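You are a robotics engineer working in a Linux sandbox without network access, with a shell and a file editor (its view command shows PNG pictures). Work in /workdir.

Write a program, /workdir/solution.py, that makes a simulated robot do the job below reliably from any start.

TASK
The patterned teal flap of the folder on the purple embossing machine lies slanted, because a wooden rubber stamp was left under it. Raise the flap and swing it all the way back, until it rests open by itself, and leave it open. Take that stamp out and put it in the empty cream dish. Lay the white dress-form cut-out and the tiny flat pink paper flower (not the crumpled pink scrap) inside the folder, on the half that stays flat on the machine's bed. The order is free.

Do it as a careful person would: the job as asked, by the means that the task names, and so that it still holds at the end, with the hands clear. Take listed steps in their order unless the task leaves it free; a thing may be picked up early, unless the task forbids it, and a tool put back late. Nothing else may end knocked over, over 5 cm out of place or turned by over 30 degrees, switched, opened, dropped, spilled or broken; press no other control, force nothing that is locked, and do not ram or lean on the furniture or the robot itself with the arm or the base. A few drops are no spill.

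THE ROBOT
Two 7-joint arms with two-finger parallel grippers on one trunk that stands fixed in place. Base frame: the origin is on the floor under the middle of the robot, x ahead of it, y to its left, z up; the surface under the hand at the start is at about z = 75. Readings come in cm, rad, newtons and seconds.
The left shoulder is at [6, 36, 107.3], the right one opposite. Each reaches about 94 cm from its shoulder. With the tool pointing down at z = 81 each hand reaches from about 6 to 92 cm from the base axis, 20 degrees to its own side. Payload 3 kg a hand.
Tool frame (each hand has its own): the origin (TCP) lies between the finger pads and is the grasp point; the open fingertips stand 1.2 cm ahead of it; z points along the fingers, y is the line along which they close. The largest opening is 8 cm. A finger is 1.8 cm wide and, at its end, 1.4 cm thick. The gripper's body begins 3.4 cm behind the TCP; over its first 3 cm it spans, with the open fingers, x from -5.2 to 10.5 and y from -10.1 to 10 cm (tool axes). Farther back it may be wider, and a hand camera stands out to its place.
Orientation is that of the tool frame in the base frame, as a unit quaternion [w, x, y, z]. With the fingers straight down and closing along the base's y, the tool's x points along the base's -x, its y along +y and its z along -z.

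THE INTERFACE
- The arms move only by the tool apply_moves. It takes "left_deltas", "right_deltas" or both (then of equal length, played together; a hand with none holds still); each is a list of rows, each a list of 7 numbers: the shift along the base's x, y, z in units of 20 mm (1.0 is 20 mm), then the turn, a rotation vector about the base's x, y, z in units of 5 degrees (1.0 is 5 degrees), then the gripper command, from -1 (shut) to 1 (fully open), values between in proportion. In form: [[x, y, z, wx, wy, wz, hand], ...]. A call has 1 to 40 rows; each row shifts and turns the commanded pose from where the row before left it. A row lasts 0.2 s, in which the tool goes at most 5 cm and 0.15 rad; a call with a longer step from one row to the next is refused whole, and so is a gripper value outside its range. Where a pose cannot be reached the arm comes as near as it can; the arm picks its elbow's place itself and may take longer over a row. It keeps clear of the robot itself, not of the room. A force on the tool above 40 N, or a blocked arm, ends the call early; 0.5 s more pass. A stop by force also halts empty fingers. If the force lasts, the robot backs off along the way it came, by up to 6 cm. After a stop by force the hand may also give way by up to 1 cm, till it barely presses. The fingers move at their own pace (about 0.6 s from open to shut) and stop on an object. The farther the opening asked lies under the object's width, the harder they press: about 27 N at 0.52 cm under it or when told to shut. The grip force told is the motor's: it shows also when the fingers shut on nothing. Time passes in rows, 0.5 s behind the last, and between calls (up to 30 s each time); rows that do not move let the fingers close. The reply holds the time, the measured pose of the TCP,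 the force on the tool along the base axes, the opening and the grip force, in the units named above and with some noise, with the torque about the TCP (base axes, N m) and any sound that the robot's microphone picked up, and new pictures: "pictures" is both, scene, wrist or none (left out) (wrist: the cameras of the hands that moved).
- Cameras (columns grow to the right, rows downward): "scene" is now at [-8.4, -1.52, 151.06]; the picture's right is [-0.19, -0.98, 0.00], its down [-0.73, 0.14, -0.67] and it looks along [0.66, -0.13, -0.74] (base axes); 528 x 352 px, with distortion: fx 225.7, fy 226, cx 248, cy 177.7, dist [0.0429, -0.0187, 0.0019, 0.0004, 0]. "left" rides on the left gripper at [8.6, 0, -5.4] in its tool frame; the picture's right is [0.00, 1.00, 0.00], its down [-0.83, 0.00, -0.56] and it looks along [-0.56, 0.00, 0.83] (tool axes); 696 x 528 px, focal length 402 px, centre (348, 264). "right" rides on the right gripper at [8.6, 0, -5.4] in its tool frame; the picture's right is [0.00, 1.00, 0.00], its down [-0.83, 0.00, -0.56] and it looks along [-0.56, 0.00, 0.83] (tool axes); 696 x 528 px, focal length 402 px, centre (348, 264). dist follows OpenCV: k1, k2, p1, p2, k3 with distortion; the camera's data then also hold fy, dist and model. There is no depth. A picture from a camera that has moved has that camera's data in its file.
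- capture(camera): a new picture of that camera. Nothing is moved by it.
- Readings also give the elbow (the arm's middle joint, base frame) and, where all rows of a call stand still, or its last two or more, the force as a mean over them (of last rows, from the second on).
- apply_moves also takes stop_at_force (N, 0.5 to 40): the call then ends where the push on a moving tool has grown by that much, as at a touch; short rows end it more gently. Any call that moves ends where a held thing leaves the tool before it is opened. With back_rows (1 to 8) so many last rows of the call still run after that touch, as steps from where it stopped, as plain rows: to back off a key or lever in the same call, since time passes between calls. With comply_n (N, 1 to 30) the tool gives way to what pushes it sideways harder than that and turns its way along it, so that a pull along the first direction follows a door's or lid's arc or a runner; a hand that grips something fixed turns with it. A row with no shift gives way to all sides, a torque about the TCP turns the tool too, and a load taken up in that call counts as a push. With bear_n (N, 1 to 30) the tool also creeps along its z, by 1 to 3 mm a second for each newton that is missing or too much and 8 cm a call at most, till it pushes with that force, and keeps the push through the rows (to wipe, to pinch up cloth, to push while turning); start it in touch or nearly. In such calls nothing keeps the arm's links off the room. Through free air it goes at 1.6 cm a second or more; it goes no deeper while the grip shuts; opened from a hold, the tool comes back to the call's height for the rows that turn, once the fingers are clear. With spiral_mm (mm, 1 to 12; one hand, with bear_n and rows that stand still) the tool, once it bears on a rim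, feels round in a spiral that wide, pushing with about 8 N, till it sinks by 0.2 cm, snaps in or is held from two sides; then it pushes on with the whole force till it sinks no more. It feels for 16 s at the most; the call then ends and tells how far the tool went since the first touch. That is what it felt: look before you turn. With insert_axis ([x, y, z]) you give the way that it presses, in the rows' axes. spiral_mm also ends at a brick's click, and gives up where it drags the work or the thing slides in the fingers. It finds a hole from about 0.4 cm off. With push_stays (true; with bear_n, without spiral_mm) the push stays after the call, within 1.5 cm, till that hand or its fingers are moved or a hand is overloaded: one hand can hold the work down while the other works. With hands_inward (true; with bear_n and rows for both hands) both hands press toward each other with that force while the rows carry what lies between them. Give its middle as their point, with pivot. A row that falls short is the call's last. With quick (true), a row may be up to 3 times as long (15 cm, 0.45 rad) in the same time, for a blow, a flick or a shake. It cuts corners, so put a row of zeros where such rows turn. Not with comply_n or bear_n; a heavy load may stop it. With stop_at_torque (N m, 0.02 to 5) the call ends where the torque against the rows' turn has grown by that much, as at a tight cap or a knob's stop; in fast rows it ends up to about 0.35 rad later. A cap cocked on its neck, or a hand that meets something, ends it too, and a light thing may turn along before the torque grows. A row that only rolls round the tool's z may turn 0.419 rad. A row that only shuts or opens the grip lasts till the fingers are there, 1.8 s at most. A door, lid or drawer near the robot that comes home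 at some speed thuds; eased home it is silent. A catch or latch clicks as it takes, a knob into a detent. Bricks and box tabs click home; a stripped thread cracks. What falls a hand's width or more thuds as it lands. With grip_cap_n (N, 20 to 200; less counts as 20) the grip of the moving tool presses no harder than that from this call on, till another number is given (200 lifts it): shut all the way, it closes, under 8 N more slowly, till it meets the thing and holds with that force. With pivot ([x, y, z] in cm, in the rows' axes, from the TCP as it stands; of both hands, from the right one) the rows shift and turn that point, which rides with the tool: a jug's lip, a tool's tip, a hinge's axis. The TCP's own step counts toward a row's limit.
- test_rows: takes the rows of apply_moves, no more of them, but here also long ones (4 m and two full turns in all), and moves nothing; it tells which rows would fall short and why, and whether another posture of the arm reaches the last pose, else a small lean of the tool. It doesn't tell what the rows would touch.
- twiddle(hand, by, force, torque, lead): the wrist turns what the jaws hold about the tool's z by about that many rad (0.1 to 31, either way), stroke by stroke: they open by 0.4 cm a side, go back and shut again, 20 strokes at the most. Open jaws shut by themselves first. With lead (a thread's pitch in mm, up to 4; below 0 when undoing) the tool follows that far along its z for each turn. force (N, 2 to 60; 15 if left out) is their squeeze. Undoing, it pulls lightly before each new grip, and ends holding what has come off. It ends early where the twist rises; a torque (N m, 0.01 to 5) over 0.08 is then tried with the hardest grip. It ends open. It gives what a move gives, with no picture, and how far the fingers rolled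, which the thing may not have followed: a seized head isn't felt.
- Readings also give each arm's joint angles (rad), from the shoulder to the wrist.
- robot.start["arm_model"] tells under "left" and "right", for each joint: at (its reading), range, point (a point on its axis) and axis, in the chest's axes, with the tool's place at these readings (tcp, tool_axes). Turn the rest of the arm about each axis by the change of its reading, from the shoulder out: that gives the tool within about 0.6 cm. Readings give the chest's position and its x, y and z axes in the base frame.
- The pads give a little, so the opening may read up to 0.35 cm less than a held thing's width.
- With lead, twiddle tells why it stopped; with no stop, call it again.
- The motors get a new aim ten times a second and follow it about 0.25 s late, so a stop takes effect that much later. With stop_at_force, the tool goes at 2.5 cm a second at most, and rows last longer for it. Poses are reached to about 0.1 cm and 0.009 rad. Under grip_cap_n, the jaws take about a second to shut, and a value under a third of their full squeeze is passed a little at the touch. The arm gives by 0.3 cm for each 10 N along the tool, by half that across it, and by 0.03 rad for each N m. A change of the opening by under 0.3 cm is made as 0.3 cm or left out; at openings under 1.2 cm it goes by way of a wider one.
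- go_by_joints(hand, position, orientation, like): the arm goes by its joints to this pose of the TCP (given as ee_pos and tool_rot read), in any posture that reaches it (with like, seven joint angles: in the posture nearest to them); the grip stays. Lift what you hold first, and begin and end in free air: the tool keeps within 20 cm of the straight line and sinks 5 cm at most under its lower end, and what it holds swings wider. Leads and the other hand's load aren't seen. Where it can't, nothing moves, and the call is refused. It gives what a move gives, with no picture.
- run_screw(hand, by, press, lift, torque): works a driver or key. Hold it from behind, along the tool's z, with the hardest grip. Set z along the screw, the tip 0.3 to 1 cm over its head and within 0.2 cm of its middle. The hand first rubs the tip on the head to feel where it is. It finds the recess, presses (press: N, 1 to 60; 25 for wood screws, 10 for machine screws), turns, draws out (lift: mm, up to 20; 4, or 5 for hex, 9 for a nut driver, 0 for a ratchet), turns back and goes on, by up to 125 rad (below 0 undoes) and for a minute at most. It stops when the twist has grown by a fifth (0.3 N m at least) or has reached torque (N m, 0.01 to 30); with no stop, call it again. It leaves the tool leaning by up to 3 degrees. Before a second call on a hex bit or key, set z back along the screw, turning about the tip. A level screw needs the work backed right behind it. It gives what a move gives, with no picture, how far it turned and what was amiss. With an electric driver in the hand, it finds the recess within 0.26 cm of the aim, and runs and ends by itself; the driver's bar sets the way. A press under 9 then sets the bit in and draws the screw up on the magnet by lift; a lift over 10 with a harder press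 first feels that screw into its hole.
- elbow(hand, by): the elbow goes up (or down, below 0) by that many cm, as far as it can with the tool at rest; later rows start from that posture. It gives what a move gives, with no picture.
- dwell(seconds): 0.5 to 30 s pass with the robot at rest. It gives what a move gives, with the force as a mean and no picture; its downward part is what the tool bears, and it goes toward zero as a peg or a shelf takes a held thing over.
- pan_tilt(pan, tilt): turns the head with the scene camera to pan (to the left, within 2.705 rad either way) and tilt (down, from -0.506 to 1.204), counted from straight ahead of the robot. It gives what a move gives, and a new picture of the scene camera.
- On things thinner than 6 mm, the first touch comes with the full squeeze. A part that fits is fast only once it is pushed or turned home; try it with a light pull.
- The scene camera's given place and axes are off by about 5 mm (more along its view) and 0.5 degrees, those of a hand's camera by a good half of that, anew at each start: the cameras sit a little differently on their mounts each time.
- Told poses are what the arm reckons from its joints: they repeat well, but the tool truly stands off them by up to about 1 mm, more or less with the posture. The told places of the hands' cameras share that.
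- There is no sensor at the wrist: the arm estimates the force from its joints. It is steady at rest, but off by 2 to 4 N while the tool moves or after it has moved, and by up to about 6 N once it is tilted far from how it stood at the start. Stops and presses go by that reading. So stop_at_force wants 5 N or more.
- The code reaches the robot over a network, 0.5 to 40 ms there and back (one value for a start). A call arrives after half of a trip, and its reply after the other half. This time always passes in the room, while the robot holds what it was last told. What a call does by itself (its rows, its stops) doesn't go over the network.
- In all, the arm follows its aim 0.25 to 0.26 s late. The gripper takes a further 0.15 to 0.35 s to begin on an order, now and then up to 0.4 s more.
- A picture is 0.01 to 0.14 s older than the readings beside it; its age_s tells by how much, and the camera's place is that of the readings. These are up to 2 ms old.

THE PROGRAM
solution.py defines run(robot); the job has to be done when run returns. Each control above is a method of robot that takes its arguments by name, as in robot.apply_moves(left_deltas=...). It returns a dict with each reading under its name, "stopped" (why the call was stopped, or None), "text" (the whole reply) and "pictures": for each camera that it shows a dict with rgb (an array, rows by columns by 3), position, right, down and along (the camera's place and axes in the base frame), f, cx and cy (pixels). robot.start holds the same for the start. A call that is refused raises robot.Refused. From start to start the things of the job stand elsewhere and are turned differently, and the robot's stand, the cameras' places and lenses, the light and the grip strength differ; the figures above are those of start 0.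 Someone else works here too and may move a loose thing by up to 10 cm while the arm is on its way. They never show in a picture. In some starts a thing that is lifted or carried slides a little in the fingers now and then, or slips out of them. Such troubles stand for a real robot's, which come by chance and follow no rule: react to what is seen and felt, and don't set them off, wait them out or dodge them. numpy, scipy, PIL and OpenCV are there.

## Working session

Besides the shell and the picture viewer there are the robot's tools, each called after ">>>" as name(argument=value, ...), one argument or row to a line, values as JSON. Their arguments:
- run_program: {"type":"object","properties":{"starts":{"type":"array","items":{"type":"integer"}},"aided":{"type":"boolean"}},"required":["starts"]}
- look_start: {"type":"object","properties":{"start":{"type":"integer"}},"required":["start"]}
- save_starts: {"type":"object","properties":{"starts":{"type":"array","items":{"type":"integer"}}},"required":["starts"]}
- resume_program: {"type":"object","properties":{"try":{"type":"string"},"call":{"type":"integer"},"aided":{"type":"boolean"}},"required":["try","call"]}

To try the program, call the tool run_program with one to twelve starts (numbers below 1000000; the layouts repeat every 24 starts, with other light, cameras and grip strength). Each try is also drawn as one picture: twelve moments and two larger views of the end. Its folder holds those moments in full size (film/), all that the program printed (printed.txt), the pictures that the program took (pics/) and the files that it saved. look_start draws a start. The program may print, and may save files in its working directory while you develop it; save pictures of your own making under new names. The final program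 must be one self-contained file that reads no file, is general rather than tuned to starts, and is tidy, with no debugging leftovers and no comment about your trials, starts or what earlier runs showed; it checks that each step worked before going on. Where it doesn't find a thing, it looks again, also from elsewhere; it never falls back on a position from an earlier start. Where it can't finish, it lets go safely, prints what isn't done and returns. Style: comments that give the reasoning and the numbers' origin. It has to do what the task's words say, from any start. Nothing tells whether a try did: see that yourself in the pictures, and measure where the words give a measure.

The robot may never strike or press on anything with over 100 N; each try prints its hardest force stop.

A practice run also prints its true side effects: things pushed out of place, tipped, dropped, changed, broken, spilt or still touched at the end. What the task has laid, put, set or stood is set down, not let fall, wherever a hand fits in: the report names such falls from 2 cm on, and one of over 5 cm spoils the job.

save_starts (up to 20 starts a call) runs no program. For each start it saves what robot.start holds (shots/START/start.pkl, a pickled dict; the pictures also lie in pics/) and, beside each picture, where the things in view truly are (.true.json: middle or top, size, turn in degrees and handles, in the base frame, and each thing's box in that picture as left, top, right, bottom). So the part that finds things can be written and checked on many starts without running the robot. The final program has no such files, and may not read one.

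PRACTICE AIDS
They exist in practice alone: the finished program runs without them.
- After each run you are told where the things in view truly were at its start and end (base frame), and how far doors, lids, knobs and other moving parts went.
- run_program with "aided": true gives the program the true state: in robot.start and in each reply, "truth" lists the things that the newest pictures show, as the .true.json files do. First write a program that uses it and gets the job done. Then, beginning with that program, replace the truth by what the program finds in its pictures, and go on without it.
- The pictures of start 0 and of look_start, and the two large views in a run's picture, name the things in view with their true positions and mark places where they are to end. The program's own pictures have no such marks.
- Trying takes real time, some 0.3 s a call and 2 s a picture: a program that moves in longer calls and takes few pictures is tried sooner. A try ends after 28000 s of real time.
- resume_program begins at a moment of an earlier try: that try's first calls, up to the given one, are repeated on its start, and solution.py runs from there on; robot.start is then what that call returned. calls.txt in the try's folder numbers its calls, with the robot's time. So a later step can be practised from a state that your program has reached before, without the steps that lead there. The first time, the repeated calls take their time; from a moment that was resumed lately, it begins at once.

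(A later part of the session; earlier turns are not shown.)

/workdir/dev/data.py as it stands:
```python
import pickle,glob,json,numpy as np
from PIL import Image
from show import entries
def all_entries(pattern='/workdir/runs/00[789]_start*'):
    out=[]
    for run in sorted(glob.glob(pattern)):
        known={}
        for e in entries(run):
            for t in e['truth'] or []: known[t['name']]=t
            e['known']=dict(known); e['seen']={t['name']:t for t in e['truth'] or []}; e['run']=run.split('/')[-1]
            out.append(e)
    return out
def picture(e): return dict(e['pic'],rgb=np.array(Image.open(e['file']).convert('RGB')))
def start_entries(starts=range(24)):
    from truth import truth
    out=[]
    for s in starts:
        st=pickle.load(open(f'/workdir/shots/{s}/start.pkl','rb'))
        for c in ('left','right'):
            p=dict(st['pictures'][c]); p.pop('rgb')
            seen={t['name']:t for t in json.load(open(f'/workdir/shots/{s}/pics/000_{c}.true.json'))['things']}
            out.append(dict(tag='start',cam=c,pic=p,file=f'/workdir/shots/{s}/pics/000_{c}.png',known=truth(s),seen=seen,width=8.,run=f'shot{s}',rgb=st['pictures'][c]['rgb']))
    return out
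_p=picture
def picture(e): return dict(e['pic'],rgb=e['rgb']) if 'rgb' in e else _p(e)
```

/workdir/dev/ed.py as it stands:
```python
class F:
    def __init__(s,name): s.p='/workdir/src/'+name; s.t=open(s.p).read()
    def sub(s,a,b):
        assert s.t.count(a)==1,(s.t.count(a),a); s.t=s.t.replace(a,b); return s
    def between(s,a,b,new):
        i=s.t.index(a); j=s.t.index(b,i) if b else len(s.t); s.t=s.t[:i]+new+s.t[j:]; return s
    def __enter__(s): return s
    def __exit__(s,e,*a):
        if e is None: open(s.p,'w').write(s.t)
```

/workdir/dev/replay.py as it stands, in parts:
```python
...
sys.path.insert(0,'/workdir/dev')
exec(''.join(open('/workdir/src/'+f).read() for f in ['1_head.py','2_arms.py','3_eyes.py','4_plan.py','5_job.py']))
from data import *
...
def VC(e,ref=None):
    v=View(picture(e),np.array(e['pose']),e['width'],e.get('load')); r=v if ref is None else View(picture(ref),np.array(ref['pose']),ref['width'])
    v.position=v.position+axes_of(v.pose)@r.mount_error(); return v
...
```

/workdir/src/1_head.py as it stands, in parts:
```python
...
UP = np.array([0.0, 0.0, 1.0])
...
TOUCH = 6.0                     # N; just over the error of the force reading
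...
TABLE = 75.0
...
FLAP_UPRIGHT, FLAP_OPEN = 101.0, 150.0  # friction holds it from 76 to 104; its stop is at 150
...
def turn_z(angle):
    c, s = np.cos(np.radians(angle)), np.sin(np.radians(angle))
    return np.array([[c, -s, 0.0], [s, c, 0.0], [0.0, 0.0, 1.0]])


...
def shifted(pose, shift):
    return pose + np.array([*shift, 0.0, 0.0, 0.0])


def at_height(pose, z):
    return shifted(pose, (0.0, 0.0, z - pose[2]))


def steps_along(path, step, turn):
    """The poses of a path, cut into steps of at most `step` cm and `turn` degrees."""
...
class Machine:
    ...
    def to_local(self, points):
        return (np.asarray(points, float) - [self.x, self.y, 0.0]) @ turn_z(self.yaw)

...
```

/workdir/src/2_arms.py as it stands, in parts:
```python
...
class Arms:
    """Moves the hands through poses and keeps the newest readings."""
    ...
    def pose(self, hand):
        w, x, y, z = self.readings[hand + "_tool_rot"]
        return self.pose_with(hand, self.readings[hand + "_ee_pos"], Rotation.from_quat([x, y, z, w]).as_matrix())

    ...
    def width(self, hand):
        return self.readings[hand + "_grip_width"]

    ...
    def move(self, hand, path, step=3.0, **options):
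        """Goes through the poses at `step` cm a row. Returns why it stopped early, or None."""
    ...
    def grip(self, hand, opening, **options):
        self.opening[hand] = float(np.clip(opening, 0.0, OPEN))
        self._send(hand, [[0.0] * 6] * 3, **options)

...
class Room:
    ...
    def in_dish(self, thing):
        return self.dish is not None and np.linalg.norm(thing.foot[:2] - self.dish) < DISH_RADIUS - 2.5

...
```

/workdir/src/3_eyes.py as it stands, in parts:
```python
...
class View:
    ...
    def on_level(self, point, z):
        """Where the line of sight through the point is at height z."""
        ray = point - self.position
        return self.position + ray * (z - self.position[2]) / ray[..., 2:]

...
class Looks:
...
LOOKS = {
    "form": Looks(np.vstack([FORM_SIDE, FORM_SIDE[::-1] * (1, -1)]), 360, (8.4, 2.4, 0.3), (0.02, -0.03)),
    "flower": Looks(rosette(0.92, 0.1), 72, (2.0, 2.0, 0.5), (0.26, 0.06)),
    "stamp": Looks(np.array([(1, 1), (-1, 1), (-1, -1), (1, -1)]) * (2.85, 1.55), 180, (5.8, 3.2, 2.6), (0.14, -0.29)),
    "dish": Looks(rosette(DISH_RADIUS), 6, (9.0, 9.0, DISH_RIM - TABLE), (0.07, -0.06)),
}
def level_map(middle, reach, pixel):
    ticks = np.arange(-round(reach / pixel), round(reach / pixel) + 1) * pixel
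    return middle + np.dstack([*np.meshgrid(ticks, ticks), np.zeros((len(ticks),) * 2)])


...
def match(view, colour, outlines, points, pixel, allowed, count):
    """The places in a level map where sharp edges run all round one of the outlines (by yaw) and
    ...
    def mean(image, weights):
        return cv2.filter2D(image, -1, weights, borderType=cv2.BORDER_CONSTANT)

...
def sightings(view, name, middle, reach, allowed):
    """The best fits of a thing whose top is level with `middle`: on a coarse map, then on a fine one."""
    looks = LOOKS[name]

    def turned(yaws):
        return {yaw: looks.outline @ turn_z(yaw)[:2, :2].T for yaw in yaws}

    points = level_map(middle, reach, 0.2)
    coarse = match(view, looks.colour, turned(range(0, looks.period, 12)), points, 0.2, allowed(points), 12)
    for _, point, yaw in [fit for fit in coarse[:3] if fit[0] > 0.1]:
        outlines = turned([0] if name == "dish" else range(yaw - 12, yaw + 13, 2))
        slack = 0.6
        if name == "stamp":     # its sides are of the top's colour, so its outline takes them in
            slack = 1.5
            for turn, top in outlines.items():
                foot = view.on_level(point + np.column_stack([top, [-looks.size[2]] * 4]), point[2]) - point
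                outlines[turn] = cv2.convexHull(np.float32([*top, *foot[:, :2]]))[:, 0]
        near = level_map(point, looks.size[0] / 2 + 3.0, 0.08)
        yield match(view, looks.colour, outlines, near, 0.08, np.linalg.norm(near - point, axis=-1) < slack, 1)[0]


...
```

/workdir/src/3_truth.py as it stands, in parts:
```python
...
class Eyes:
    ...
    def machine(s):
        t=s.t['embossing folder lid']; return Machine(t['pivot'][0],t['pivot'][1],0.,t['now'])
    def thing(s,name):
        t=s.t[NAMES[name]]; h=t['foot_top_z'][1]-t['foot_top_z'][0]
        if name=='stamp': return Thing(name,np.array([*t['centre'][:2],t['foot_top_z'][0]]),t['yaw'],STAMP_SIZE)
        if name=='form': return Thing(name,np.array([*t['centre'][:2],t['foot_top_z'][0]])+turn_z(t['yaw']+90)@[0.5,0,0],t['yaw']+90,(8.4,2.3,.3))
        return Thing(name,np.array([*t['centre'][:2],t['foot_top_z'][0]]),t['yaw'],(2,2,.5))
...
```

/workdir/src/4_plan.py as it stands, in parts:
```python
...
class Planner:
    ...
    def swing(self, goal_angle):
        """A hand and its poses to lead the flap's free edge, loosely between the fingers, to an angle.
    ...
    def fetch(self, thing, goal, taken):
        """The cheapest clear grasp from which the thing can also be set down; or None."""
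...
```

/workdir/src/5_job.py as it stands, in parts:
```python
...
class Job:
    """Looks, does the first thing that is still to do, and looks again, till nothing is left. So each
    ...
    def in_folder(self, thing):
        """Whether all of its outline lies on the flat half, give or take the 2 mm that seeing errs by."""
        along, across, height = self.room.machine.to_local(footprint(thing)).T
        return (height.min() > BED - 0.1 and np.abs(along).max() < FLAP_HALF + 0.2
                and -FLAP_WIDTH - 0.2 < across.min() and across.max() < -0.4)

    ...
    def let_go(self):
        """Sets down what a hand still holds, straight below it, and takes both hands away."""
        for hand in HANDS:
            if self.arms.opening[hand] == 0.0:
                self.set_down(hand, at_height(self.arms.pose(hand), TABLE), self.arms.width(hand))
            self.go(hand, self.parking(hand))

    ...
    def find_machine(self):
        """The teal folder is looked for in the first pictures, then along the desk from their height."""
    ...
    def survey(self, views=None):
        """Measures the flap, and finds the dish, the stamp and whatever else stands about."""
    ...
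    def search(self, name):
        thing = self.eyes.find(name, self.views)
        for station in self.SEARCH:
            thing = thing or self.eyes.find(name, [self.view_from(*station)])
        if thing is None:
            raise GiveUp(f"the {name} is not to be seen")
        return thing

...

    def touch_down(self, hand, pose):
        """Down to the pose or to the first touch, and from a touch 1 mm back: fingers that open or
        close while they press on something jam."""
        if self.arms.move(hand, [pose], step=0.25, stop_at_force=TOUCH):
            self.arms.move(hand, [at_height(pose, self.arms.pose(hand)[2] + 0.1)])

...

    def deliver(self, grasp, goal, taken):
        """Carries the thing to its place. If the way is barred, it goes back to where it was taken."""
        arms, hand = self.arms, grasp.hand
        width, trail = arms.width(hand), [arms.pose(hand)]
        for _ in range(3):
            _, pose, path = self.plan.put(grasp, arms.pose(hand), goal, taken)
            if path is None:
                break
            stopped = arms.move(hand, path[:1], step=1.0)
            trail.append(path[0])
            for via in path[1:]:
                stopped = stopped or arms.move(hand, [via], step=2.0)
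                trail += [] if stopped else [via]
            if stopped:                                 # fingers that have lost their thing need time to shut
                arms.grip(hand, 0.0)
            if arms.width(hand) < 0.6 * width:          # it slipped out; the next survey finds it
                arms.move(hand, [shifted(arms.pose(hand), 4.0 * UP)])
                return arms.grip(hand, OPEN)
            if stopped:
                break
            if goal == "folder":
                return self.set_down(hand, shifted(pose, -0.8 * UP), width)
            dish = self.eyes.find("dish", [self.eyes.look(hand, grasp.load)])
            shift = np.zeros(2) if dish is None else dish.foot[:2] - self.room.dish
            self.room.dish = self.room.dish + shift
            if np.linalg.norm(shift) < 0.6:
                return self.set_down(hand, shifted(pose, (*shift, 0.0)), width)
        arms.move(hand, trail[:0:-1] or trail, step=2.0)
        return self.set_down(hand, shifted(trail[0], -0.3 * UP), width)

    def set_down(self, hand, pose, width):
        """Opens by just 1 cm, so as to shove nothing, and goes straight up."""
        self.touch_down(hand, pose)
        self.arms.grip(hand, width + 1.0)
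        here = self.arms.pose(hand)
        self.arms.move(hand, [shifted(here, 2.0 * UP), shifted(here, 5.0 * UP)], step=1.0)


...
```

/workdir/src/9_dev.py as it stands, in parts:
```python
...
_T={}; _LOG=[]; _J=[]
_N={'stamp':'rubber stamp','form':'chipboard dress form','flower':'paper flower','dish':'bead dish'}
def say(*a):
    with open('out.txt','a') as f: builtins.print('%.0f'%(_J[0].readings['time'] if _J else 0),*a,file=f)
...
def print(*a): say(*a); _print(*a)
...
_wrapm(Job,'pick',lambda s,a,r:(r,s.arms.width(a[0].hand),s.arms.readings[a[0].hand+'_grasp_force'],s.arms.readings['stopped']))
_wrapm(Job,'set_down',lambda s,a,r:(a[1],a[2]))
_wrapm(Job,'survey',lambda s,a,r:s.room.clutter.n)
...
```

```bash
cd /workdir; cat > dev/t_stampsil.py <<'E'
from replay import *
import multiprocessing as mp
E=[e for e in all_entries('/workdir/runs/01[23]_start*') if e['width']>7.9 and e['machine'] and 'rubber stamp' in e['seen'] and e['known']['embossing folder lid']['now']>60]
E=[e for e in E if e['tag']=='aim' and abs(e['pose'][:2]-e['seen']['rubber stamp']['centre'][:2]).max()<3]+[e for e in E if e['tag']=='view_from' and e['seen']['rubber stamp']['centre'][2]>79][::2]
pars=[(d,a,b) for d in (1.7,2.0,2.3,2.6) for a,b in ((2.8,1.5),(2.85,1.55),(2.9,1.6))]
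def one(e):
    v=VC(e); t=e['seen']['rubber stamp']; point=np.array([*t['centre'][:2],t['foot_top_z'][1]]); out=[]
    for d,a,b in pars:
        o=np.array([(1, 1), (-1, 1), (-1, -1), (1, -1)])*(a,b); outl={}
        for y in range(int(t['yaw'])-2,int(t['yaw'])+3,2):
            top=o@turn_z(y)[:2,:2].T
            foot=v.on_level(point+np.column_stack([top,[-d]*4]),point[2])-point
            outl[y]=cv2.convexHull(np.float32([*top,*foot[:,:2]]))[:,0]
        near=level_map(point,5.9,.08)
        f,p,y=match(v,LOOKS['stamp'].colour,outl,near,.08,np.linalg.norm(near-point,axis=-1)<1,1)[0]; out.append((f,*(p-point)[:2]))
    return out
cv2.setNumThreads(1)
with mp.Pool(2) as p: r=np.array(p.map(one,E))
aim=np.array([e['tag']=='aim' for e in E]); print(aim.sum(),len(E))
for k,p in enumerate(pars): print(p,'aim',np.percentile(r[aim,k,0],[0,25,50]),r[aim,k,1:].mean(0),r[aim,k,1:].std(0),'survey',np.percentile(r[~aim,k,0],[0,25,50]),r[~aim,k,1:].mean(0))
E
python3 dev/t_stampsil.py
```

```text
16 39
(1.7, 2.8, 1.5) aim [0.31 0.35 0.42] [-0.03 -0.02] [0.11 0.07] survey [0.25 0.35 0.4 ] [-0.2   0.02]
(1.7, 2.85, 1.55) aim [0.4  0.45 0.47] [-0.07  0.  ] [0.11 0.08] survey [0.34 0.42 0.45] [-0.19 -0.01]
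(1.7, 2.9, 1.6) aim [0.29 0.39 0.42] [-0.13  0.03] [0.11 0.1 ] survey [0.34 0.42 0.43] [-0.25 -0.01]
(2.0, 2.8, 1.5) aim [0.35 0.51 0.53] [-0.04 -0.01] [0.11 0.08] survey [0.44 0.47 0.5 ] [-0.13 -0.02]
(2.0, 2.85, 1.55) aim [0.44 0.53 0.55] [-0.06 -0.01] [0.1  0.08] survey [0.45 0.53 0.55] [-0.19 -0.04]
(2.0, 2.9, 1.6) aim [0.34 0.41 0.47] [-0.1   0.02] [0.1  0.09] survey [0.38 0.51 0.55] [-0.21 -0.05]
(2.3, 2.8, 1.5) aim [0.39 0.57 0.59] [-0.   -0.03] [0.08 0.08] survey [0.52 0.57 0.6 ] [-0.08 -0.06]
(2.3, 2.85, 1.55) aim [0.45 0.52 0.54] [-0.03 -0.01] [0.09 0.07] survey [0.45 0.52 0.57] [-0.07 -0.06]
(2.3, 2.9, 1.6) aim [0.18 0.33 0.38] [-0.03  0.  ] [0.12 0.08] survey [0.35 0.43 0.46] [-0.06 -0.08]
(2.6, 2.8, 1.5) aim [0.37 0.46 0.51] [ 0.04 -0.03] [0.1  0.07] survey [0.34 0.45 0.48] [ 0.08 -0.08]
(2.6, 2.85, 1.55) aim [0.29 0.33 0.39] [-0.02 -0.01] [0.12 0.07] survey [0.22 0.33 0.38] [ 0.02 -0.09]
(2.6, 2.9, 1.6) aim [0.17 0.2  0.23] [ 0.03 -0.  ] [0.18 0.1 ] survey [0.16 0.21 0.25] [ 0.05 -0.09]
```

```bash
cd /workdir; PYTHONPATH=/workdir/dev python3 - <<'E'
from ed import F
with F('3_eyes.py') as f:
    f.sub('* (2.85, 1.55), 180','* (2.83, 1.53), 180')
    f.sub('''        if name == "stamp":     # its sides are of the top's colour, so its outline takes them in
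''','''        if name == "stamp":     # the wooden sides, 2.2 cm high, are of the top's colour and join its outline
''')
    f.sub('[-looks.size[2]] * 4]','[-2.2] * 4]')
with F('5_job.py') as f:
    f.between('    def touch_down','    def deliver','''    def touch_down(self, hand, pose, beyond):
        """Down to a touch, or to `beyond` cm under the pose; tells how far over the pose it ends. The
        force reading drifts, so a touch well over the pose counts only when it is felt there twice.
        From a touch the hand goes 1 mm back: fingers that move while they press on something jam."""
        arms, felt = self.arms, np.inf
        if arms.pose(hand)[2] > pose[2] + 1.5:
            arms.move(hand, [shifted(pose, 1.2 * UP)], step=1.0, stop_at_force=10.0)
        while arms.move(hand, [shifted(pose, -beyond * UP)], step=0.15, stop_at_force=TOUCH):
            before, felt = felt, arms.pose(hand)[2]
            arms.move(hand, [at_height(pose, felt + 0.1)])
            if felt < pose[2] + 0.3 or felt > before - 0.2:
                break
        return arms.pose(hand)[2] - pose[2]

    def pick(self, grasp):
        """Tells whether the fingers have closed on something of the thing's width."""
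        arms, hand, stamp = self.arms, grasp.hand, grasp.thing.name == "stamp"
        arms.grip(hand, grasp.opening)
        if self.touch_down(hand, grasp.pose, 0.0 if stamp else 1.5) < 0.7:
            arms.grip(hand, 0.0, grip_cap_n=200 if stamp else 20)       # paper gets the lightest grip
            if abs(arms.width(hand) - grasp.width) < 0.8 and not arms.readings["stopped"]:
                return True
            arms.grip(hand, grasp.opening)
        arms.move(hand, [shifted(grasp.pose, self.plan.HOVER * UP)], step=2.0)
        return False

''')
    f.sub('return self.set_down(hand, shifted(pose, -0.8 * UP), width)','return self.set_down(hand, pose, 0.8, width)')
    f.sub('return self.set_down(hand, shifted(pose, (*shift, 0.0)), width)','return self.set_down(hand, shifted(pose, (*shift, 0.0)), 0.0, width)')
    f.sub('return self.set_down(hand, shifted(trail[0], -0.3 * UP), width)','return self.set_down(hand, trail[0], 0.3, width)')
    f.sub('def set_down(self, hand, pose, width):','def set_down(self, hand, pose, beyond, width):')
    f.sub('        self.touch_down(hand, pose)\n','        self.touch_down(hand, pose, beyond)\n')
    f.sub('self.set_down(hand, at_height(self.arms.pose(hand), TABLE), self.arms.width(hand))','self.set_down(hand, self.arms.pose(hand), self.arms.pose(hand)[2] - TABLE, self.arms.width(hand))')
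with F('9_dev.py') as f:
    f.sub("lambda s,a,r:(a[1],a[2]))","lambda s,a,r:(a[1],a[3]))")
E
cat > src/9_drop.py <<'E'

# ======== practice harness: lets things go near an edge, to test the recovery
_D=dict(name=None,left={})
_mv2=Arms.move
def _m2(self,hand,path,step=3.0,**o):
    job=_D.get('job'); name=_D['name']
    if job and name and self.opening[hand]==0 and step==2.0 and _D['left'].get(name,0)>0:
        P=steps_along([self.pose(hand),*path],0.1,7.); m=job.room.machine; kind,val=_D['where']
        f=[m.to_local(p[:3])[0]-val if kind=='a' else np.linalg.norm(p[:2]-job.room.dish)-val for p in P]
        k=next((k for k in range(1,len(f)) if f[k]*f[k-1]<=0),None)
        if k:
            _D['left'][name]-=1; _D['name']=None; w=self.width(hand)
            _mv2(self,hand,[P[k]],step); self.grip(hand,w+1.0); say('DROP',name,kind,val,m.to_local(self.pose(hand)[:3]))
            _mv2(self,hand,[shifted(self.pose(hand),2.5*UP)],step); self.opening[hand]=0.; return 'dropped'
    return _mv2(self,hand,path,step,**o)
Arms.move=_m2
_deliver=Job.deliver
def _d(self,grasp,goal,taken):
    n=grasp.thing.name; rng=_D['rng']; _D['job']=self; _D['name']=n
    if n=='stamp': _D['where']=('a',rng.uniform(-11.5,-8)) if grasp.thing.foot[2]>78 and rng.random()<.7 else ('dish',rng.uniform(1.5,6))
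    else: _D['where']=('a',rng.uniform(-13.5,-7.5) if n=='form' else rng.uniform(-10.6,-8.4))
    return _deliver(self,grasp,goal,taken)
Job.deliver=_d
_run=run
def run(robot):
    _D['rng']=np.random.default_rng(int(robot.start['pictures']['left']['rgb'].sum())); _D['left']=dict(DROPS)
    if not COLLECT: return _run(robot)
    job=Job(robot); job.find_machine(); job.swing(FLAP_UPRIGHT); job.survey()
    for name in ('stamp','form','flower'):
        if name=='form': job.swing(FLAP_OPEN); job.survey()
        for _ in range(5):
            t=_T.get(_N[name]); say('STATE',name,job.room.machine.to_local(t['centre']),'yaw',t['yaw'],'tilt',t['tilt'],t['foot_top_z'],t['size'])
            try:
                th=job.search(name)
                if _D['left'][name]==0 or (job.room.in_dish(th) if name=='stamp' else job.in_folder(th)): break
                job.fetch(th,'dish' if name=='stamp' else 'folder',()); job.survey()
            except GiveUp as e: say('GAVE UP',e); break
    job.let_go()
E
cat > build.sh <<'E'
cd /workdir/src
cat 1_head.py 2_arms.py 3_eyes.py 4_plan.py 5_job.py > ../solution.py
[ -n "$1" ] && cat 9_dev.py >> ../solution.py
[ "$1" = drop ] && cat 9_drop.py >> ../solution.py && echo "$2" >> ../solution.py
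python3 -m py_compile ../solution.py && wc -l ../solution.py
E
bash build.sh drop "COLLECT=True; DROPS=dict(stamp=2,form=2,flower=2)"
```

```text
1209 ../solution.py
```

>>> run_program(
  starts=[0,1,3,7,8,13,22,26],
  aided=true,
)

```text
start 0: the program ran to its end; ended at 278 s after 120 calls; force stops 0; side effects: stamp hello tipped; chipboard dress form was let fall 3 cm into its place; picture: runs/014_start0/film.png
truly, at the start (base frame, cm): embossing folder lid middle [81.1, -7.2, 81.4], turned to 20.5 degrees (shut 0.0, open 150.0); rubber stamp middle [80.9, -10.5, 80.2], turned -90.0 degrees; dish top [71.0, 9.7, 75.7], turned -19.0 degrees; chipboard dress form middle [56.8, -10.0, 75.2], turned -90.0 degrees; embossing folder top [80.9, -7.5, 78.9], turned -90.0 degrees; paper flower middle [56.0, -2.0, 75.3], turned -90.0 degrees; punch lever middle [66.8, -27.5, 80.6], turned to -0.0 degrees (shut 0.0, open 20.0); bead tub middle [58.0, 9.0, 77.8], turned -90.0 degrees; circle punch middle [63.5, -29.5, 77.5], turned -90.0 degrees; card strip middle [60.5, -18.5, 75.0], turned -86.0 degrees; bead dish middle [71.0, 9.7, 76.6], turned -19.0 degrees; card kit pack middle [66.2, -42.9, 75.6], turned -110.0 degrees; paper pad middle [61.4, -45.4, 75.2], turned -110.0 degrees
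truly, at the end (base frame, cm): embossing folder lid middle [81.1, 4.9, 82.4], turned to 150.0 degrees (shut 0.0, open 150.0); rubber stamp middle [62.1, 11.7, 76.6], turned -90.0 degrees; dish top [71.0, 9.7, 75.7], turned -19.0 degrees; chipboard dress form middle [68.1, -10.2, 76.6], turned -90.0 degrees; embossing folder top [80.9, -7.5, 78.9], turned -90.0 degrees; paper flower middle [71.8, -6.6, 78.6], turned -93.0 degrees; punch lever middle [66.8, -27.5, 80.6], turned to -0.0 degrees (shut 0.0, open 20.0); circle punch middle [63.5, -29.5, 77.5], turned -90.0 degrees; card strip middle [60.5, -18.5, 75.0], turned -86.0 degrees; card blank middle [40.0, -50.0, 75.0], turned -90.0 degrees; bead tub middle [58.0, 9.0, 77.8], turned -90.0 degrees; paper pad middle [61.4, -45.4, 75.2], turned -110.0 degrees; card kit pack middle [66.2, -42.9, 75.6], turned -110.0 degrees; cream rosette middle [73.6, -42.7, 76.7]; bead dish middle [71.0, 9.7, 76.6], turned -19.0 degrees; blush rosette middle [77.2, -46.0, 78.6]
truly, parts that move: embossing folder lid turns from 0 (shut) to 150 (open) degrees: 20.5 at the start, 19.4 to 150 on the way, 150 at the end; punch lever turns from 0 (shut) to 20 (open) degrees: -0 at the start, -0 to -0 on the way, -0 at the end; embosser bed slides from 0 (shut) to 228 (open) mm: -0 at the start, -0 to -0 on the way, 0 at the end; embosser crank turns from 0 (shut) to 360 (open) degrees: -0 at the start, -0 to -0 on the way, 0 at the end; embosser roller turns from 0 (shut) to 360 (open) degrees: -0 at the start, -0 to -0 on the way, 0 at the end; punch ram slides from 0 (shut) to 16 (open) mm: -0 at the start, -0 to -0 on the way, -0 at the end

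start 1: the program ran to its end; ended at 486 s after 199 calls; force stops 0; side effects: stamp hello tipped; picture: runs/014_start1/film.png
truly, at the start (base frame, cm): embossing folder lid middle [76.1, -2.2, 81.4], turned to 20.5 degrees (shut 0.0, open 150.0); rubber stamp middle [75.9, -5.5, 80.2], turned -90.0 degrees; dish top [62.8, 16.0, 75.7], turned -83.0 degrees; chipboard dress form middle [51.8, -5.0, 75.2], turned -90.0 degrees; embossing folder top [75.9, -2.5, 78.9], turned -90.0 degrees; punch lever middle [61.8, -22.5, 80.6], turned to -0.0 degrees (shut 0.0, open 20.0); bead dish middle [62.8, 16.0, 76.6], turned -83.0 degrees; bead tub middle [53.0, 14.0, 77.8], turned -90.0 degrees; circle punch middle [58.5, -24.5, 77.5], turned -90.0 degrees; pearl paint cap middle [78.2, -45.8, 83.2], turned 10.0 degrees; embosser crank middle [88.5, -15.2, 87.7], turned to -0.0 degrees (shut 0.0, open 360.0); blush rosette middle [72.2, -41.0, 78.6]; pearl paint cap middle [76.3, -47.8, 83.2], turned -30.0 degrees; cream rosette middle [68.6, -37.7, 76.7]; card kit pack middle [61.2, -37.9, 75.6], turned -110.0 degrees; powder jar lid middle [72.8, -42.0, 77.6], turned -90.0 degrees
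truly, at the end (base frame, cm): embossing folder lid middle [76.1, 9.9, 82.4], turned to 150.0 degrees (shut 0.0, open 150.0); rubber stamp middle [58.0, -2.9, 76.3], turned -64.0 degrees; dish top [62.8, 16.0, 75.7], turned -83.0 degrees; chipboard dress form middle [64.3, -5.3, 78.3], turned -89.0 degrees; embossing folder top [75.9, -2.5, 78.9], turned -90.0 degrees; paper flower middle [66.9, 0.5, 78.6], turned -63.0 degrees; punch lever middle [61.8, -22.5, 80.6], turned to -0.0 degrees (shut 0.0, open 20.0); punch ram middle [61.5, -22.5, 78.6], slid to -0.0 (shut 0.0, open 1.6); bead tub middle [53.2, 14.7, 77.8], turned -90.0 degrees; circle punch middle [58.5, -24.5, 77.5], turned -90.0 degrees; paper pad middle [56.4, -40.4, 75.2], turned -110.0 degrees; card kit pack middle [61.2, -37.9, 75.6], turned -110.0 degrees; card blank middle [35.0, -45.0, 75.0], turned -90.0 degrees; card strip middle [55.5, -13.5, 75.0], turned -86.0 degrees; bead dish middle [62.8, 16.0, 76.6], turned -83.0 degrees; cream rosette middle [68.6, -37.7, 76.7]
truly, parts that move: embossing folder lid turns from 0 (shut) to 150 (open) degrees: 20.5 at the start, 20.5 to 150 on the way, 150 at the end; punch lever turns from 0 (shut) to 20 (open) degrees: -0 at the start, -0 to -0 on the way, -0 at the end; embosser crank turns from 0 (shut) to 360 (open) degrees: -0 at the start, -0 to -0 on the way, 0 at the end; embosser bed slides from 0 (shut) to 228 (open) mm: -0 at the start, -0 to -0 on the way, 0 at the end; embosser roller turns from 0 (shut) to 360 (open) degrees: -0 at the start, -0 to -0 on the way, 0 at the end; punch ram slides from 0 (shut) to 16 (open) mm: -0 at the start, -0 to -0 on the way, -0 at the end

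start 3: the program ran to its end; ended at 289 s after 124 calls; force stops 0; side effects: stamp hello tipped; flower pink was dropped, not set down; chipboard dress form was let fall 3 cm into its place; paper flower was let fall 5 cm into its place; picture: runs/014_start3/film.png
truly, at the start (base frame, cm): embossing folder lid middle [86.1, -12.2, 81.4], turned to 20.5 degrees (shut 0.0, open 150.0); rubber stamp middle [85.9, -15.5, 80.2], turned -90.0 degrees; dish top [78.1, 3.6, 75.7], turned -176.0 degrees; chipboard dress form middle [61.8, -15.0, 75.2], turned -90.0 degrees; embossing folder top [85.9, -12.5, 78.9], turned -90.0 degrees; paper flower middle [61.0, -7.0, 75.3], turned -90.0 degrees; bead tub middle [63.0, 4.0, 77.8], turned -90.0 degrees; bead dish middle [78.1, 3.6, 76.6], turned -176.0 degrees; punch lever middle [71.8, -32.5, 80.6], turned to -0.0 degrees (shut 0.0, open 20.0); card strip middle [65.5, -23.5, 75.0], turned -86.0 degrees; circle punch middle [68.5, -34.5, 77.5], turned -90.0 degrees
truly, at the end (base frame, cm): embossing folder lid middle [86.1, -0.1, 82.4], turned to 150.0 degrees (shut 0.0, open 150.0); rubber stamp middle [71.4, 2.0, 77.9], turned 136.0 degrees; dish top [78.1, 3.6, 75.7], turned -176.0 degrees; chipboard dress form middle [74.7, -15.2, 77.2], turned -90.0 degrees; embossing folder top [85.9, -12.5, 78.9], turned -90.0 degrees; paper flower middle [75.3, -9.2, 75.2], turned -106.0 degrees; punch lever middle [71.8, -32.5, 80.6], turned to -0.0 degrees (shut 0.0, open 20.0); card strip middle [65.5, -23.5, 75.0], turned -86.0 degrees; punch ram middle [71.5, -32.5, 78.6], slid to -0.0 (shut 0.0, open 1.6); circle punch middle [68.5, -34.5, 77.5], turned -90.0 degrees; card blank middle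 [45.0, -55.0, 75.0], turned -90.0 degrees; paper pad middle [66.4, -50.4, 75.2], turned -110.0 degrees; bead tub middle [63.0, 4.0, 77.8], turned -90.0 degrees; card kit pack middle [71.2, -47.9, 75.6], turned -110.0 degrees
truly, parts that move: embossing folder lid turns from 0 (shut) to 150 (open) degrees: 20.5 at the start, 20.5 to 150 on the way, 150 at the end; punch lever turns from 0 (shut) to 20 (open) degrees: -0 at the start, -0 to -0 on the way, -0 at the end; embosser bed slides from 0 (shut) to 228 (open) mm: -0 at the start, -0 to -0 on the way, 0 at the end; embosser crank turns from 0 (shut) to 360 (open) degrees: -0 at the start, -0 to -0 on the way, 0 at the end; embosser roller turns from 0 (shut) to 360 (open) degrees: -0 at the start, -0 to -0 on the way, 0 at the end; punch ram slides from 0 (shut) to 16 (open) mm: -0 at the start, -0 to -0 on the way, -0 at the end

start 7: the program ran to its end; ended at 330 s after 139 calls; force stops 0; side effects: stamp hello tipped; stamp hello was dropped, not set down; paper flower was let fall 3 cm into its place; picture: runs/014_start7/film.png
truly, at the start (base frame, cm): embossing folder lid middle [81.1, -12.2, 81.4], turned to 20.5 degrees (shut 0.0, open 150.0); rubber stamp middle [80.9, -15.5, 80.2], turned -90.0 degrees; dish top [75.3, 3.6, 75.7], turned 93.0 degrees; chipboard dress form middle [56.8, -15.0, 75.2], turned -90.0 degrees; embossing folder top [80.9, -12.5, 78.9], turned -90.0 degrees; paper flower middle [56.0, -7.0, 75.3], turned -90.0 degrees; punch lever middle [66.8, -32.5, 80.6], turned to -0.0 degrees (shut 0.0, open 20.0); card strip middle [60.5, -23.5, 75.0], turned -86.0 degrees; circle punch middle [63.5, -34.5, 77.5], turned -90.0 degrees; bead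 tub middle [58.0, 4.0, 77.8], turned -90.0 degrees; card kit pack middle [66.2, -47.9, 75.6], turned -110.0 degrees; paper pad middle [61.4, -50.4, 75.2], turned -110.0 degrees; crumpled paper scrap middle [80.4, -28.8, 76.0]; embosser bed middle [81.1, -12.5, 78.5], slid to -0.0 (shut 0.0, open 22.8); bead dish middle [75.3, 3.6, 76.6], turned 93.0 degrees; cream rosette middle [73.6, -47.7, 76.7]
truly, at the end (base frame, cm): embossing folder lid middle [81.1, -0.1, 82.4], turned to 150.0 degrees (shut 0.0, open 150.0); rubber stamp middle [64.9, -15.8, 76.3], turned -89.0 degrees; dish top [75.3, 3.6, 75.7], turned 93.0 degrees; chipboard dress form middle [70.0, -15.2, 78.4], turned -90.0 degrees; embossing folder top [80.9, -12.5, 78.9], turned -90.0 degrees; paper flower middle [69.3, -10.9, 75.2], turned -105.0 degrees; punch lever middle [66.8, -32.5, 80.6], turned to -0.0 degrees (shut 0.0, open 20.0); card strip middle [60.5, -23.5, 75.0], turned -86.0 degrees; circle punch middle [63.5, -34.5, 77.5], turned -90.0 degrees; paper pad middle [61.4, -50.4, 75.2], turned -110.0 degrees; card blank middle [40.0, -55.0, 75.0], turned -90.0 degrees; bead tub middle [58.0, 4.0, 77.8], turned -90.0 degrees; card kit pack middle [66.2, -47.9, 75.6], turned -110.0 degrees; cream rosette middle [73.6, -47.7, 76.7]; crumpled paper scrap middle [80.4, -28.8, 76.0]
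truly, parts that move: embossing folder lid turns from 0 (shut) to 150 (open) degrees: 20.5 at the start, 20.5 to 150 on the way, 150 at the end; punch lever turns from 0 (shut) to 20 (open) degrees: -0 at the start, -0 to -0 on the way, -0 at the end; embosser bed slides from 0 (shut) to 228 (open) mm: -0 at the start, -0 to -0 on the way, 0 at the end; embosser crank turns from 0 (shut) to 360 (open) degrees: -0 at the start, -0 to -0 on the way, 0 at the end; embosser roller turns from 0 (shut) to 360 (open) degrees: -0 at the start, -0 to -0 on the way, 0 at the end; punch ram slides from 0 (shut) to 16 (open) mm: -0 at the start, -0 to -0 on the way, -0 at the end

start 8: the program ran to its end; ended at 261 s after 111 calls; force stops 0; side effects: stamp hello tipped; paper flower was let fall 4 cm into its place; picture: runs/014_start8/film.png
truly, at the start (base frame, cm): embossing folder lid middle [81.1, 7.8, 81.4], turned to 20.5 degrees (shut 0.0, open 150.0); rubber stamp middle [80.9, 4.5, 80.2], turned -90.0 degrees; dish top [65.3, 13.8, 75.7], turned 173.0 degrees; chipboard dress form middle [56.8, 5.0, 75.2], turned -90.0 degrees; embossing folder top [80.9, 7.5, 78.9], turned -90.0 degrees; paper flower middle [56.0, 13.0, 75.3], turned -90.0 degrees; bead tub middle [58.0, 24.0, 77.8], turned -90.0 degrees; punch lever middle [66.8, -12.5, 80.6], turned to -0.0 degrees (shut 0.0, open 20.0); circle punch middle [63.5, -14.5, 77.5], turned -90.0 degrees; bead dish middle [65.3, 13.8, 76.6], turned 173.0 degrees; card strip middle [60.5, -3.5, 75.0], turned -86.0 degrees; card kit pack middle [66.2, -27.9, 75.6], turned -109.0 degrees; paper pad middle [61.4, -30.4, 75.2], turned -109.0 degrees
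truly, at the end (base frame, cm): embossing folder lid middle [81.1, 19.9, 82.4], turned to 150.0 degrees (shut 0.0, open 150.0); rubber stamp middle [58.8, 6.6, 76.6], turned -74.0 degrees; dish top [65.3, 13.8, 75.7], turned 173.0 degrees; chipboard dress form middle [56.8, 5.0, 75.2], turned -90.0 degrees; embossing folder top [80.9, 7.5, 78.9], turned -90.0 degrees; paper flower middle [70.6, 10.4, 75.2], turned -162.0 degrees; bead tub middle [58.0, 24.0, 77.8], turned -90.0 degrees; card blank middle [40.0, -35.0, 75.0], turned -90.0 degrees; paper pad middle [61.4, -30.4, 75.2], turned -109.0 degrees; card kit pack middle [66.2, -27.9, 75.6], turned -109.0 degrees; punch lever middle [66.8, -12.5, 80.6], turned to -0.0 degrees (shut 0.0, open 20.0); punch ram middle [66.5, -12.5, 78.6], slid to -0.0 (shut 0.0, open 1.6); bead dish middle [65.3, 13.8, 76.6], turned 173.0 degrees; circle punch middle [63.5, -14.5, 77.5], turned -90.0 degrees; cream rosette middle [73.6, -27.7, 76.7]; blush rosette middle [77.2, -31.0, 78.6]
truly, parts that move: embossing folder lid turns from 0 (shut) to 150 (open) degrees: 20.5 at the start, 20.5 to 150 on the way, 150 at the end; punch lever turns from 0 (shut) to 20 (open) degrees: -0 at the start, -0 to -0 on the way, -0 at the end; embosser bed slides from 0 (shut) to 228 (open) mm: -0 at the start, -0 to -0 on the way, 0 at the end; punch ram slides from 0 (shut) to 16 (open) mm: -0 at the start, -0 to -0 on the way, -0 at the end; embosser crank turns from 0 (shut) to 360 (open) degrees: -0 at the start, -0 to -0 on the way, 0 at the end; embosser roller turns from 0 (shut) to 360 (open) degrees: -0 at the start, -0 to -0 on the way, 0 at the end

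start 13: the program ran to its end; ended at 313 s after 131 calls; force stops 0; side effects: stamp hello tipped; stamp hello was dropped, not set down; picture: runs/014_start13/film.png
truly, at the start (base frame, cm): embossing folder lid middle [76.1, -7.2, 81.4], turned to 20.5 degrees (shut 0.0, open 150.0); rubber stamp middle [75.9, -10.5, 80.2], turned -90.0 degrees; dish top [65.2, 10.0, 75.7], turned -82.0 degrees; chipboard dress form middle [51.8, -10.0, 75.2], turned -90.0 degrees; embossing folder top [75.9, -7.5, 78.9], turned -90.0 degrees; paper flower middle [51.0, -2.0, 75.3], turned -90.0 degrees; punch lever middle [61.8, -27.5, 80.6], turned to -0.0 degrees (shut 0.0, open 20.0); circle punch middle [58.5, -29.5, 77.5], turned -90.0 degrees; bead tub middle [53.0, 9.0, 77.8], turned -90.0 degrees; card strip middle [55.5, -18.5, 75.0], turned -86.0 degrees; card kit pack middle [61.2, -42.9, 75.6], turned -110.0 degrees; paper pad middle [56.4, -45.4, 75.2], turned -110.0 degrees; bead dish middle [65.2, 10.0, 76.6], turned -82.0 degrees; cream rosette middle [68.6, -42.7, 76.7]; blush rosette middle [72.2, -46.0, 78.6]; crumpled paper scrap middle [75.4, -23.8, 76.0]
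truly, at the end (base frame, cm): embossing folder lid middle [76.1, 4.9, 82.4], turned to 150.0 degrees (shut 0.0, open 150.0); rubber stamp middle [60.5, -10.5, 76.3], turned -90.0 degrees; dish top [65.2, 10.0, 75.7], turned -82.0 degrees; chipboard dress form middle [65.5, -10.2, 77.6], turned -90.0 degrees; embossing folder top [75.9, -7.5, 78.9], turned -90.0 degrees; paper flower middle [66.9, -4.5, 78.6], turned -87.0 degrees; punch lever middle [61.8, -27.5, 80.6], turned to -0.0 degrees (shut 0.0, open 20.0); circle punch middle [58.5, -29.5, 77.5], turned -90.0 degrees; card strip middle [55.5, -18.5, 75.0], turned -86.0 degrees; paper pad middle [56.4, -45.4, 75.2], turned -110.0 degrees; bead tub middle [53.0, 9.0, 77.8], turned -90.0 degrees; card kit pack middle [61.2, -42.9, 75.6], turned -110.0 degrees; card blank middle [35.0, -50.0, 75.0], turned -90.0 degrees; cream rosette middle [68.6, -42.7, 76.7]; bead dish middle [65.2, 10.0, 76.6], turned -82.0 degrees; blush rosette middle [72.2, -46.0, 78.6]
truly, parts that move: embossing folder lid turns from 0 (shut) to 150 (open) degrees: 20.5 at the start, 20.5 to 150 on the way, 150 at the end; punch lever turns from 0 (shut) to 20 (open) degrees: -0 at the start, -0 to -0 on the way, -0 at the end; embosser bed slides from 0 (shut) to 228 (open) mm: -0 at the start, -0 to -0 on the way, 0 at the end; embosser crank turns from 0 (shut) to 360 (open) degrees: -0 at the start, -0 to -0 on the way, 0 at the end; embosser roller turns from 0 (shut) to 360 (open) degrees: -0 at the start, -0 to -0 on the way, 0 at the end; punch ram slides from 0 (shut) to 16 (open) mm: -0 at the start, -0 to -0 on the way, -0 at the end

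start 22: the program ran to its end; ended at 484 s after 214 calls; force stops 0; side effects: stamp hello tipped; chipboard dress form was let fall 4 cm into its place; picture: runs/014_start22/film.png
truly, at the start (base frame, cm): embossing folder lid middle [76.1, -7.2, 81.4], turned to 20.5 degrees (shut 0.0, open 150.0); rubber stamp middle [75.9, -10.5, 80.2], turned -90.0 degrees; dish top [59.8, -1.9, 75.7], turned -9.0 degrees; chipboard dress form middle [51.8, -10.0, 75.2], turned -90.0 degrees; embossing folder top [75.9, -7.5, 78.9], turned -90.0 degrees; paper flower middle [51.0, -2.0, 75.3], turned -90.0 degrees; punch lever middle [61.8, -27.5, 80.6], turned to -0.0 degrees (shut 0.0, open 20.0); circle punch middle [58.5, -29.5, 77.5], turned -90.0 degrees; cream rosette middle [68.6, -42.7, 76.7]; card kit pack middle [61.2, -42.9, 75.6], turned -110.0 degrees; blush rosette middle [72.2, -46.0, 78.6]; paper pad middle [56.4, -45.4, 75.2], turned -110.0 degrees; card strip middle [55.5, -18.5, 75.0], turned -86.0 degrees; crumpled paper scrap middle [75.4, -23.8, 76.0]; powder jar lid middle [72.8, -47.0, 77.6], turned -90.0 degrees; pearl paint cap middle [78.2, -50.8, 83.2], turned 10.0 degrees
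truly, at the end (base frame, cm): embossing folder lid middle [76.1, 4.9, 82.4], turned to 150.0 degrees (shut 0.0, open 150.0); rubber stamp middle [60.2, -10.6, 77.9], turned -83.0 degrees; dish top [59.8, -1.9, 75.7], turned -9.0 degrees; chipboard dress form middle [61.7, -10.8, 81.0], turned -70.0 degrees; embossing folder top [75.9, -7.5, 78.9], turned -90.0 degrees; paper flower middle [66.9, -4.4, 78.6], turned -66.0 degrees; punch lever middle [61.8, -27.5, 80.6], turned to -0.0 degrees (shut 0.0, open 20.0); circle punch middle [58.5, -29.5, 77.5], turned -90.0 degrees; card strip middle [55.5, -18.5, 75.0], turned -86.0 degrees; paper pad middle [56.4, -45.4, 75.2], turned -110.0 degrees; bead tub middle [53.4, 9.7, 77.8], turned -91.0 degrees; card kit pack middle [61.2, -42.9, 75.6], turned -110.0 degrees; card blank middle [35.0, -50.0, 75.0], turned -90.0 degrees; cream rosette middle [68.6, -42.7, 76.7]; blush rosette middle [72.2, -46.0, 78.6]; crumpled paper scrap middle [75.4, -23.8, 76.0]
truly, parts that move: embossing folder lid turns from 0 (shut) to 150 (open) degrees: 20.5 at the start, 20.5 to 150 on the way, 150 at the end; punch lever turns from 0 (shut) to 20 (open) degrees: -0 at the start, -0 to -0 on the way, -0 at the end; embosser bed slides from 0 (shut) to 228 (open) mm: -0 at the start, -0 to -0 on the way, 0 at the end; embosser crank turns from 0 (shut) to 360 (open) degrees: -0 at the start, -0 to -0 on the way, 0 at the end; punch ram slides from 0 (shut) to 16 (open) mm: -0 at the start, -0 to -0 on the way, -0 at the end; embosser roller turns from 0 (shut) to 360 (open) degrees: -0 at the start, -0 to -0 on the way, 0 at the end

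start 26: the program ran to its end; ended at 352 s after 134 calls; force stops 0; side effects: stamp hello tipped; chipboard dress form was let fall 3 cm into its place; picture: runs/014_start26/film.png
truly, at the start (base frame, cm): embossing folder lid middle [76.1, -2.2, 81.4], turned to 20.5 degrees (shut 0.0, open 150.0); rubber stamp middle [75.9, -5.5, 80.2], turned -90.0 degrees; dish top [63.4, 14.8, 75.7], turned -167.0 degrees; chipboard dress form middle [51.8, -5.0, 75.2], turned -90.0 degrees; embossing folder top [75.9, -2.5, 78.9], turned -90.0 degrees; paper flower middle [51.0, 3.0, 75.3], turned -90.0 degrees; punch lever middle [61.8, -22.5, 80.6], turned to -0.0 degrees (shut 0.0, open 20.0); embosser crank middle [88.5, -15.2, 87.7], turned to -0.0 degrees (shut 0.0, open 360.0); circle punch middle [58.5, -24.5, 77.5], turned -90.0 degrees; crumpled paper scrap middle [75.4, -18.8, 76.0]; card strip middle [55.5, -13.5, 75.0], turned -86.0 degrees; embosser bed middle [76.1, -2.5, 78.5], slid to -0.0 (shut 0.0, open 22.8); rinse glass middle [85.0, -23.0, 79.3], turned -90.0 degrees; cream rosette middle [68.6, -37.7, 76.7]; blush rosette middle [72.2, -41.0, 78.6]; card kit pack middle [61.2, -37.9, 75.6], turned -110.0 degrees
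truly, at the end (base frame, cm): embossing folder lid middle [76.1, 9.9, 82.4], turned to 150.0 degrees (shut 0.0, open 150.0); rubber stamp middle [61.4, 9.2, 78.0], turned -104.0 degrees; dish top [63.4, 14.9, 75.7], turned -168.0 degrees; chipboard dress form middle [64.1, -5.4, 77.0], turned -90.0 degrees; embossing folder top [75.9, -2.5, 78.9], turned -90.0 degrees; paper flower middle [66.8, 0.2, 78.6], turned -84.0 degrees; punch lever middle [61.8, -22.5, 80.6], turned to -0.0 degrees (shut 0.0, open 20.0); punch ram middle [61.5, -22.5, 78.6], slid to -0.0 (shut 0.0, open 1.6); bead tub middle [53.0, 14.0, 77.8], turned -90.0 degrees; circle punch middle [58.5, -24.5, 77.5], turned -90.0 degrees; paper pad middle [56.4, -40.4, 75.2], turned -110.0 degrees; card kit pack middle [61.2, -37.9, 75.6], turned -110.0 degrees; card blank middle [35.0, -45.0, 75.0], turned -90.0 degrees; card strip middle [55.5, -13.5, 75.0], turned -86.0 degrees; bead dish middle [63.4, 14.9, 76.6], turned -168.0 degrees; cream rosette middle [68.6, -37.7, 76.7]
truly, parts that move: embossing folder lid turns from 0 (shut) to 150 (open) degrees: 20.5 at the start, 20.5 to 150 on the way, 150 at the end; punch lever turns from 0 (shut) to 20 (open) degrees: -0 at the start, -0 to -0 on the way, -0 at the end; embosser crank turns from 0 (shut) to 360 (open) degrees: -0 at the start, -0 to -0 on the way, 0 at the end; embosser bed slides from 0 (shut) to 228 (open) mm: -0 at the start, -0 to -0 on the way, 0 at the end; embosser roller turns from 0 (shut) to 360 (open) degrees: -0 at the start, -0 to -0 on the way, 0 at the end; punch ram slides from 0 (shut) to 16 (open) mm: -0 at the start, -0 to -0 on the way, -0 at the end
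```

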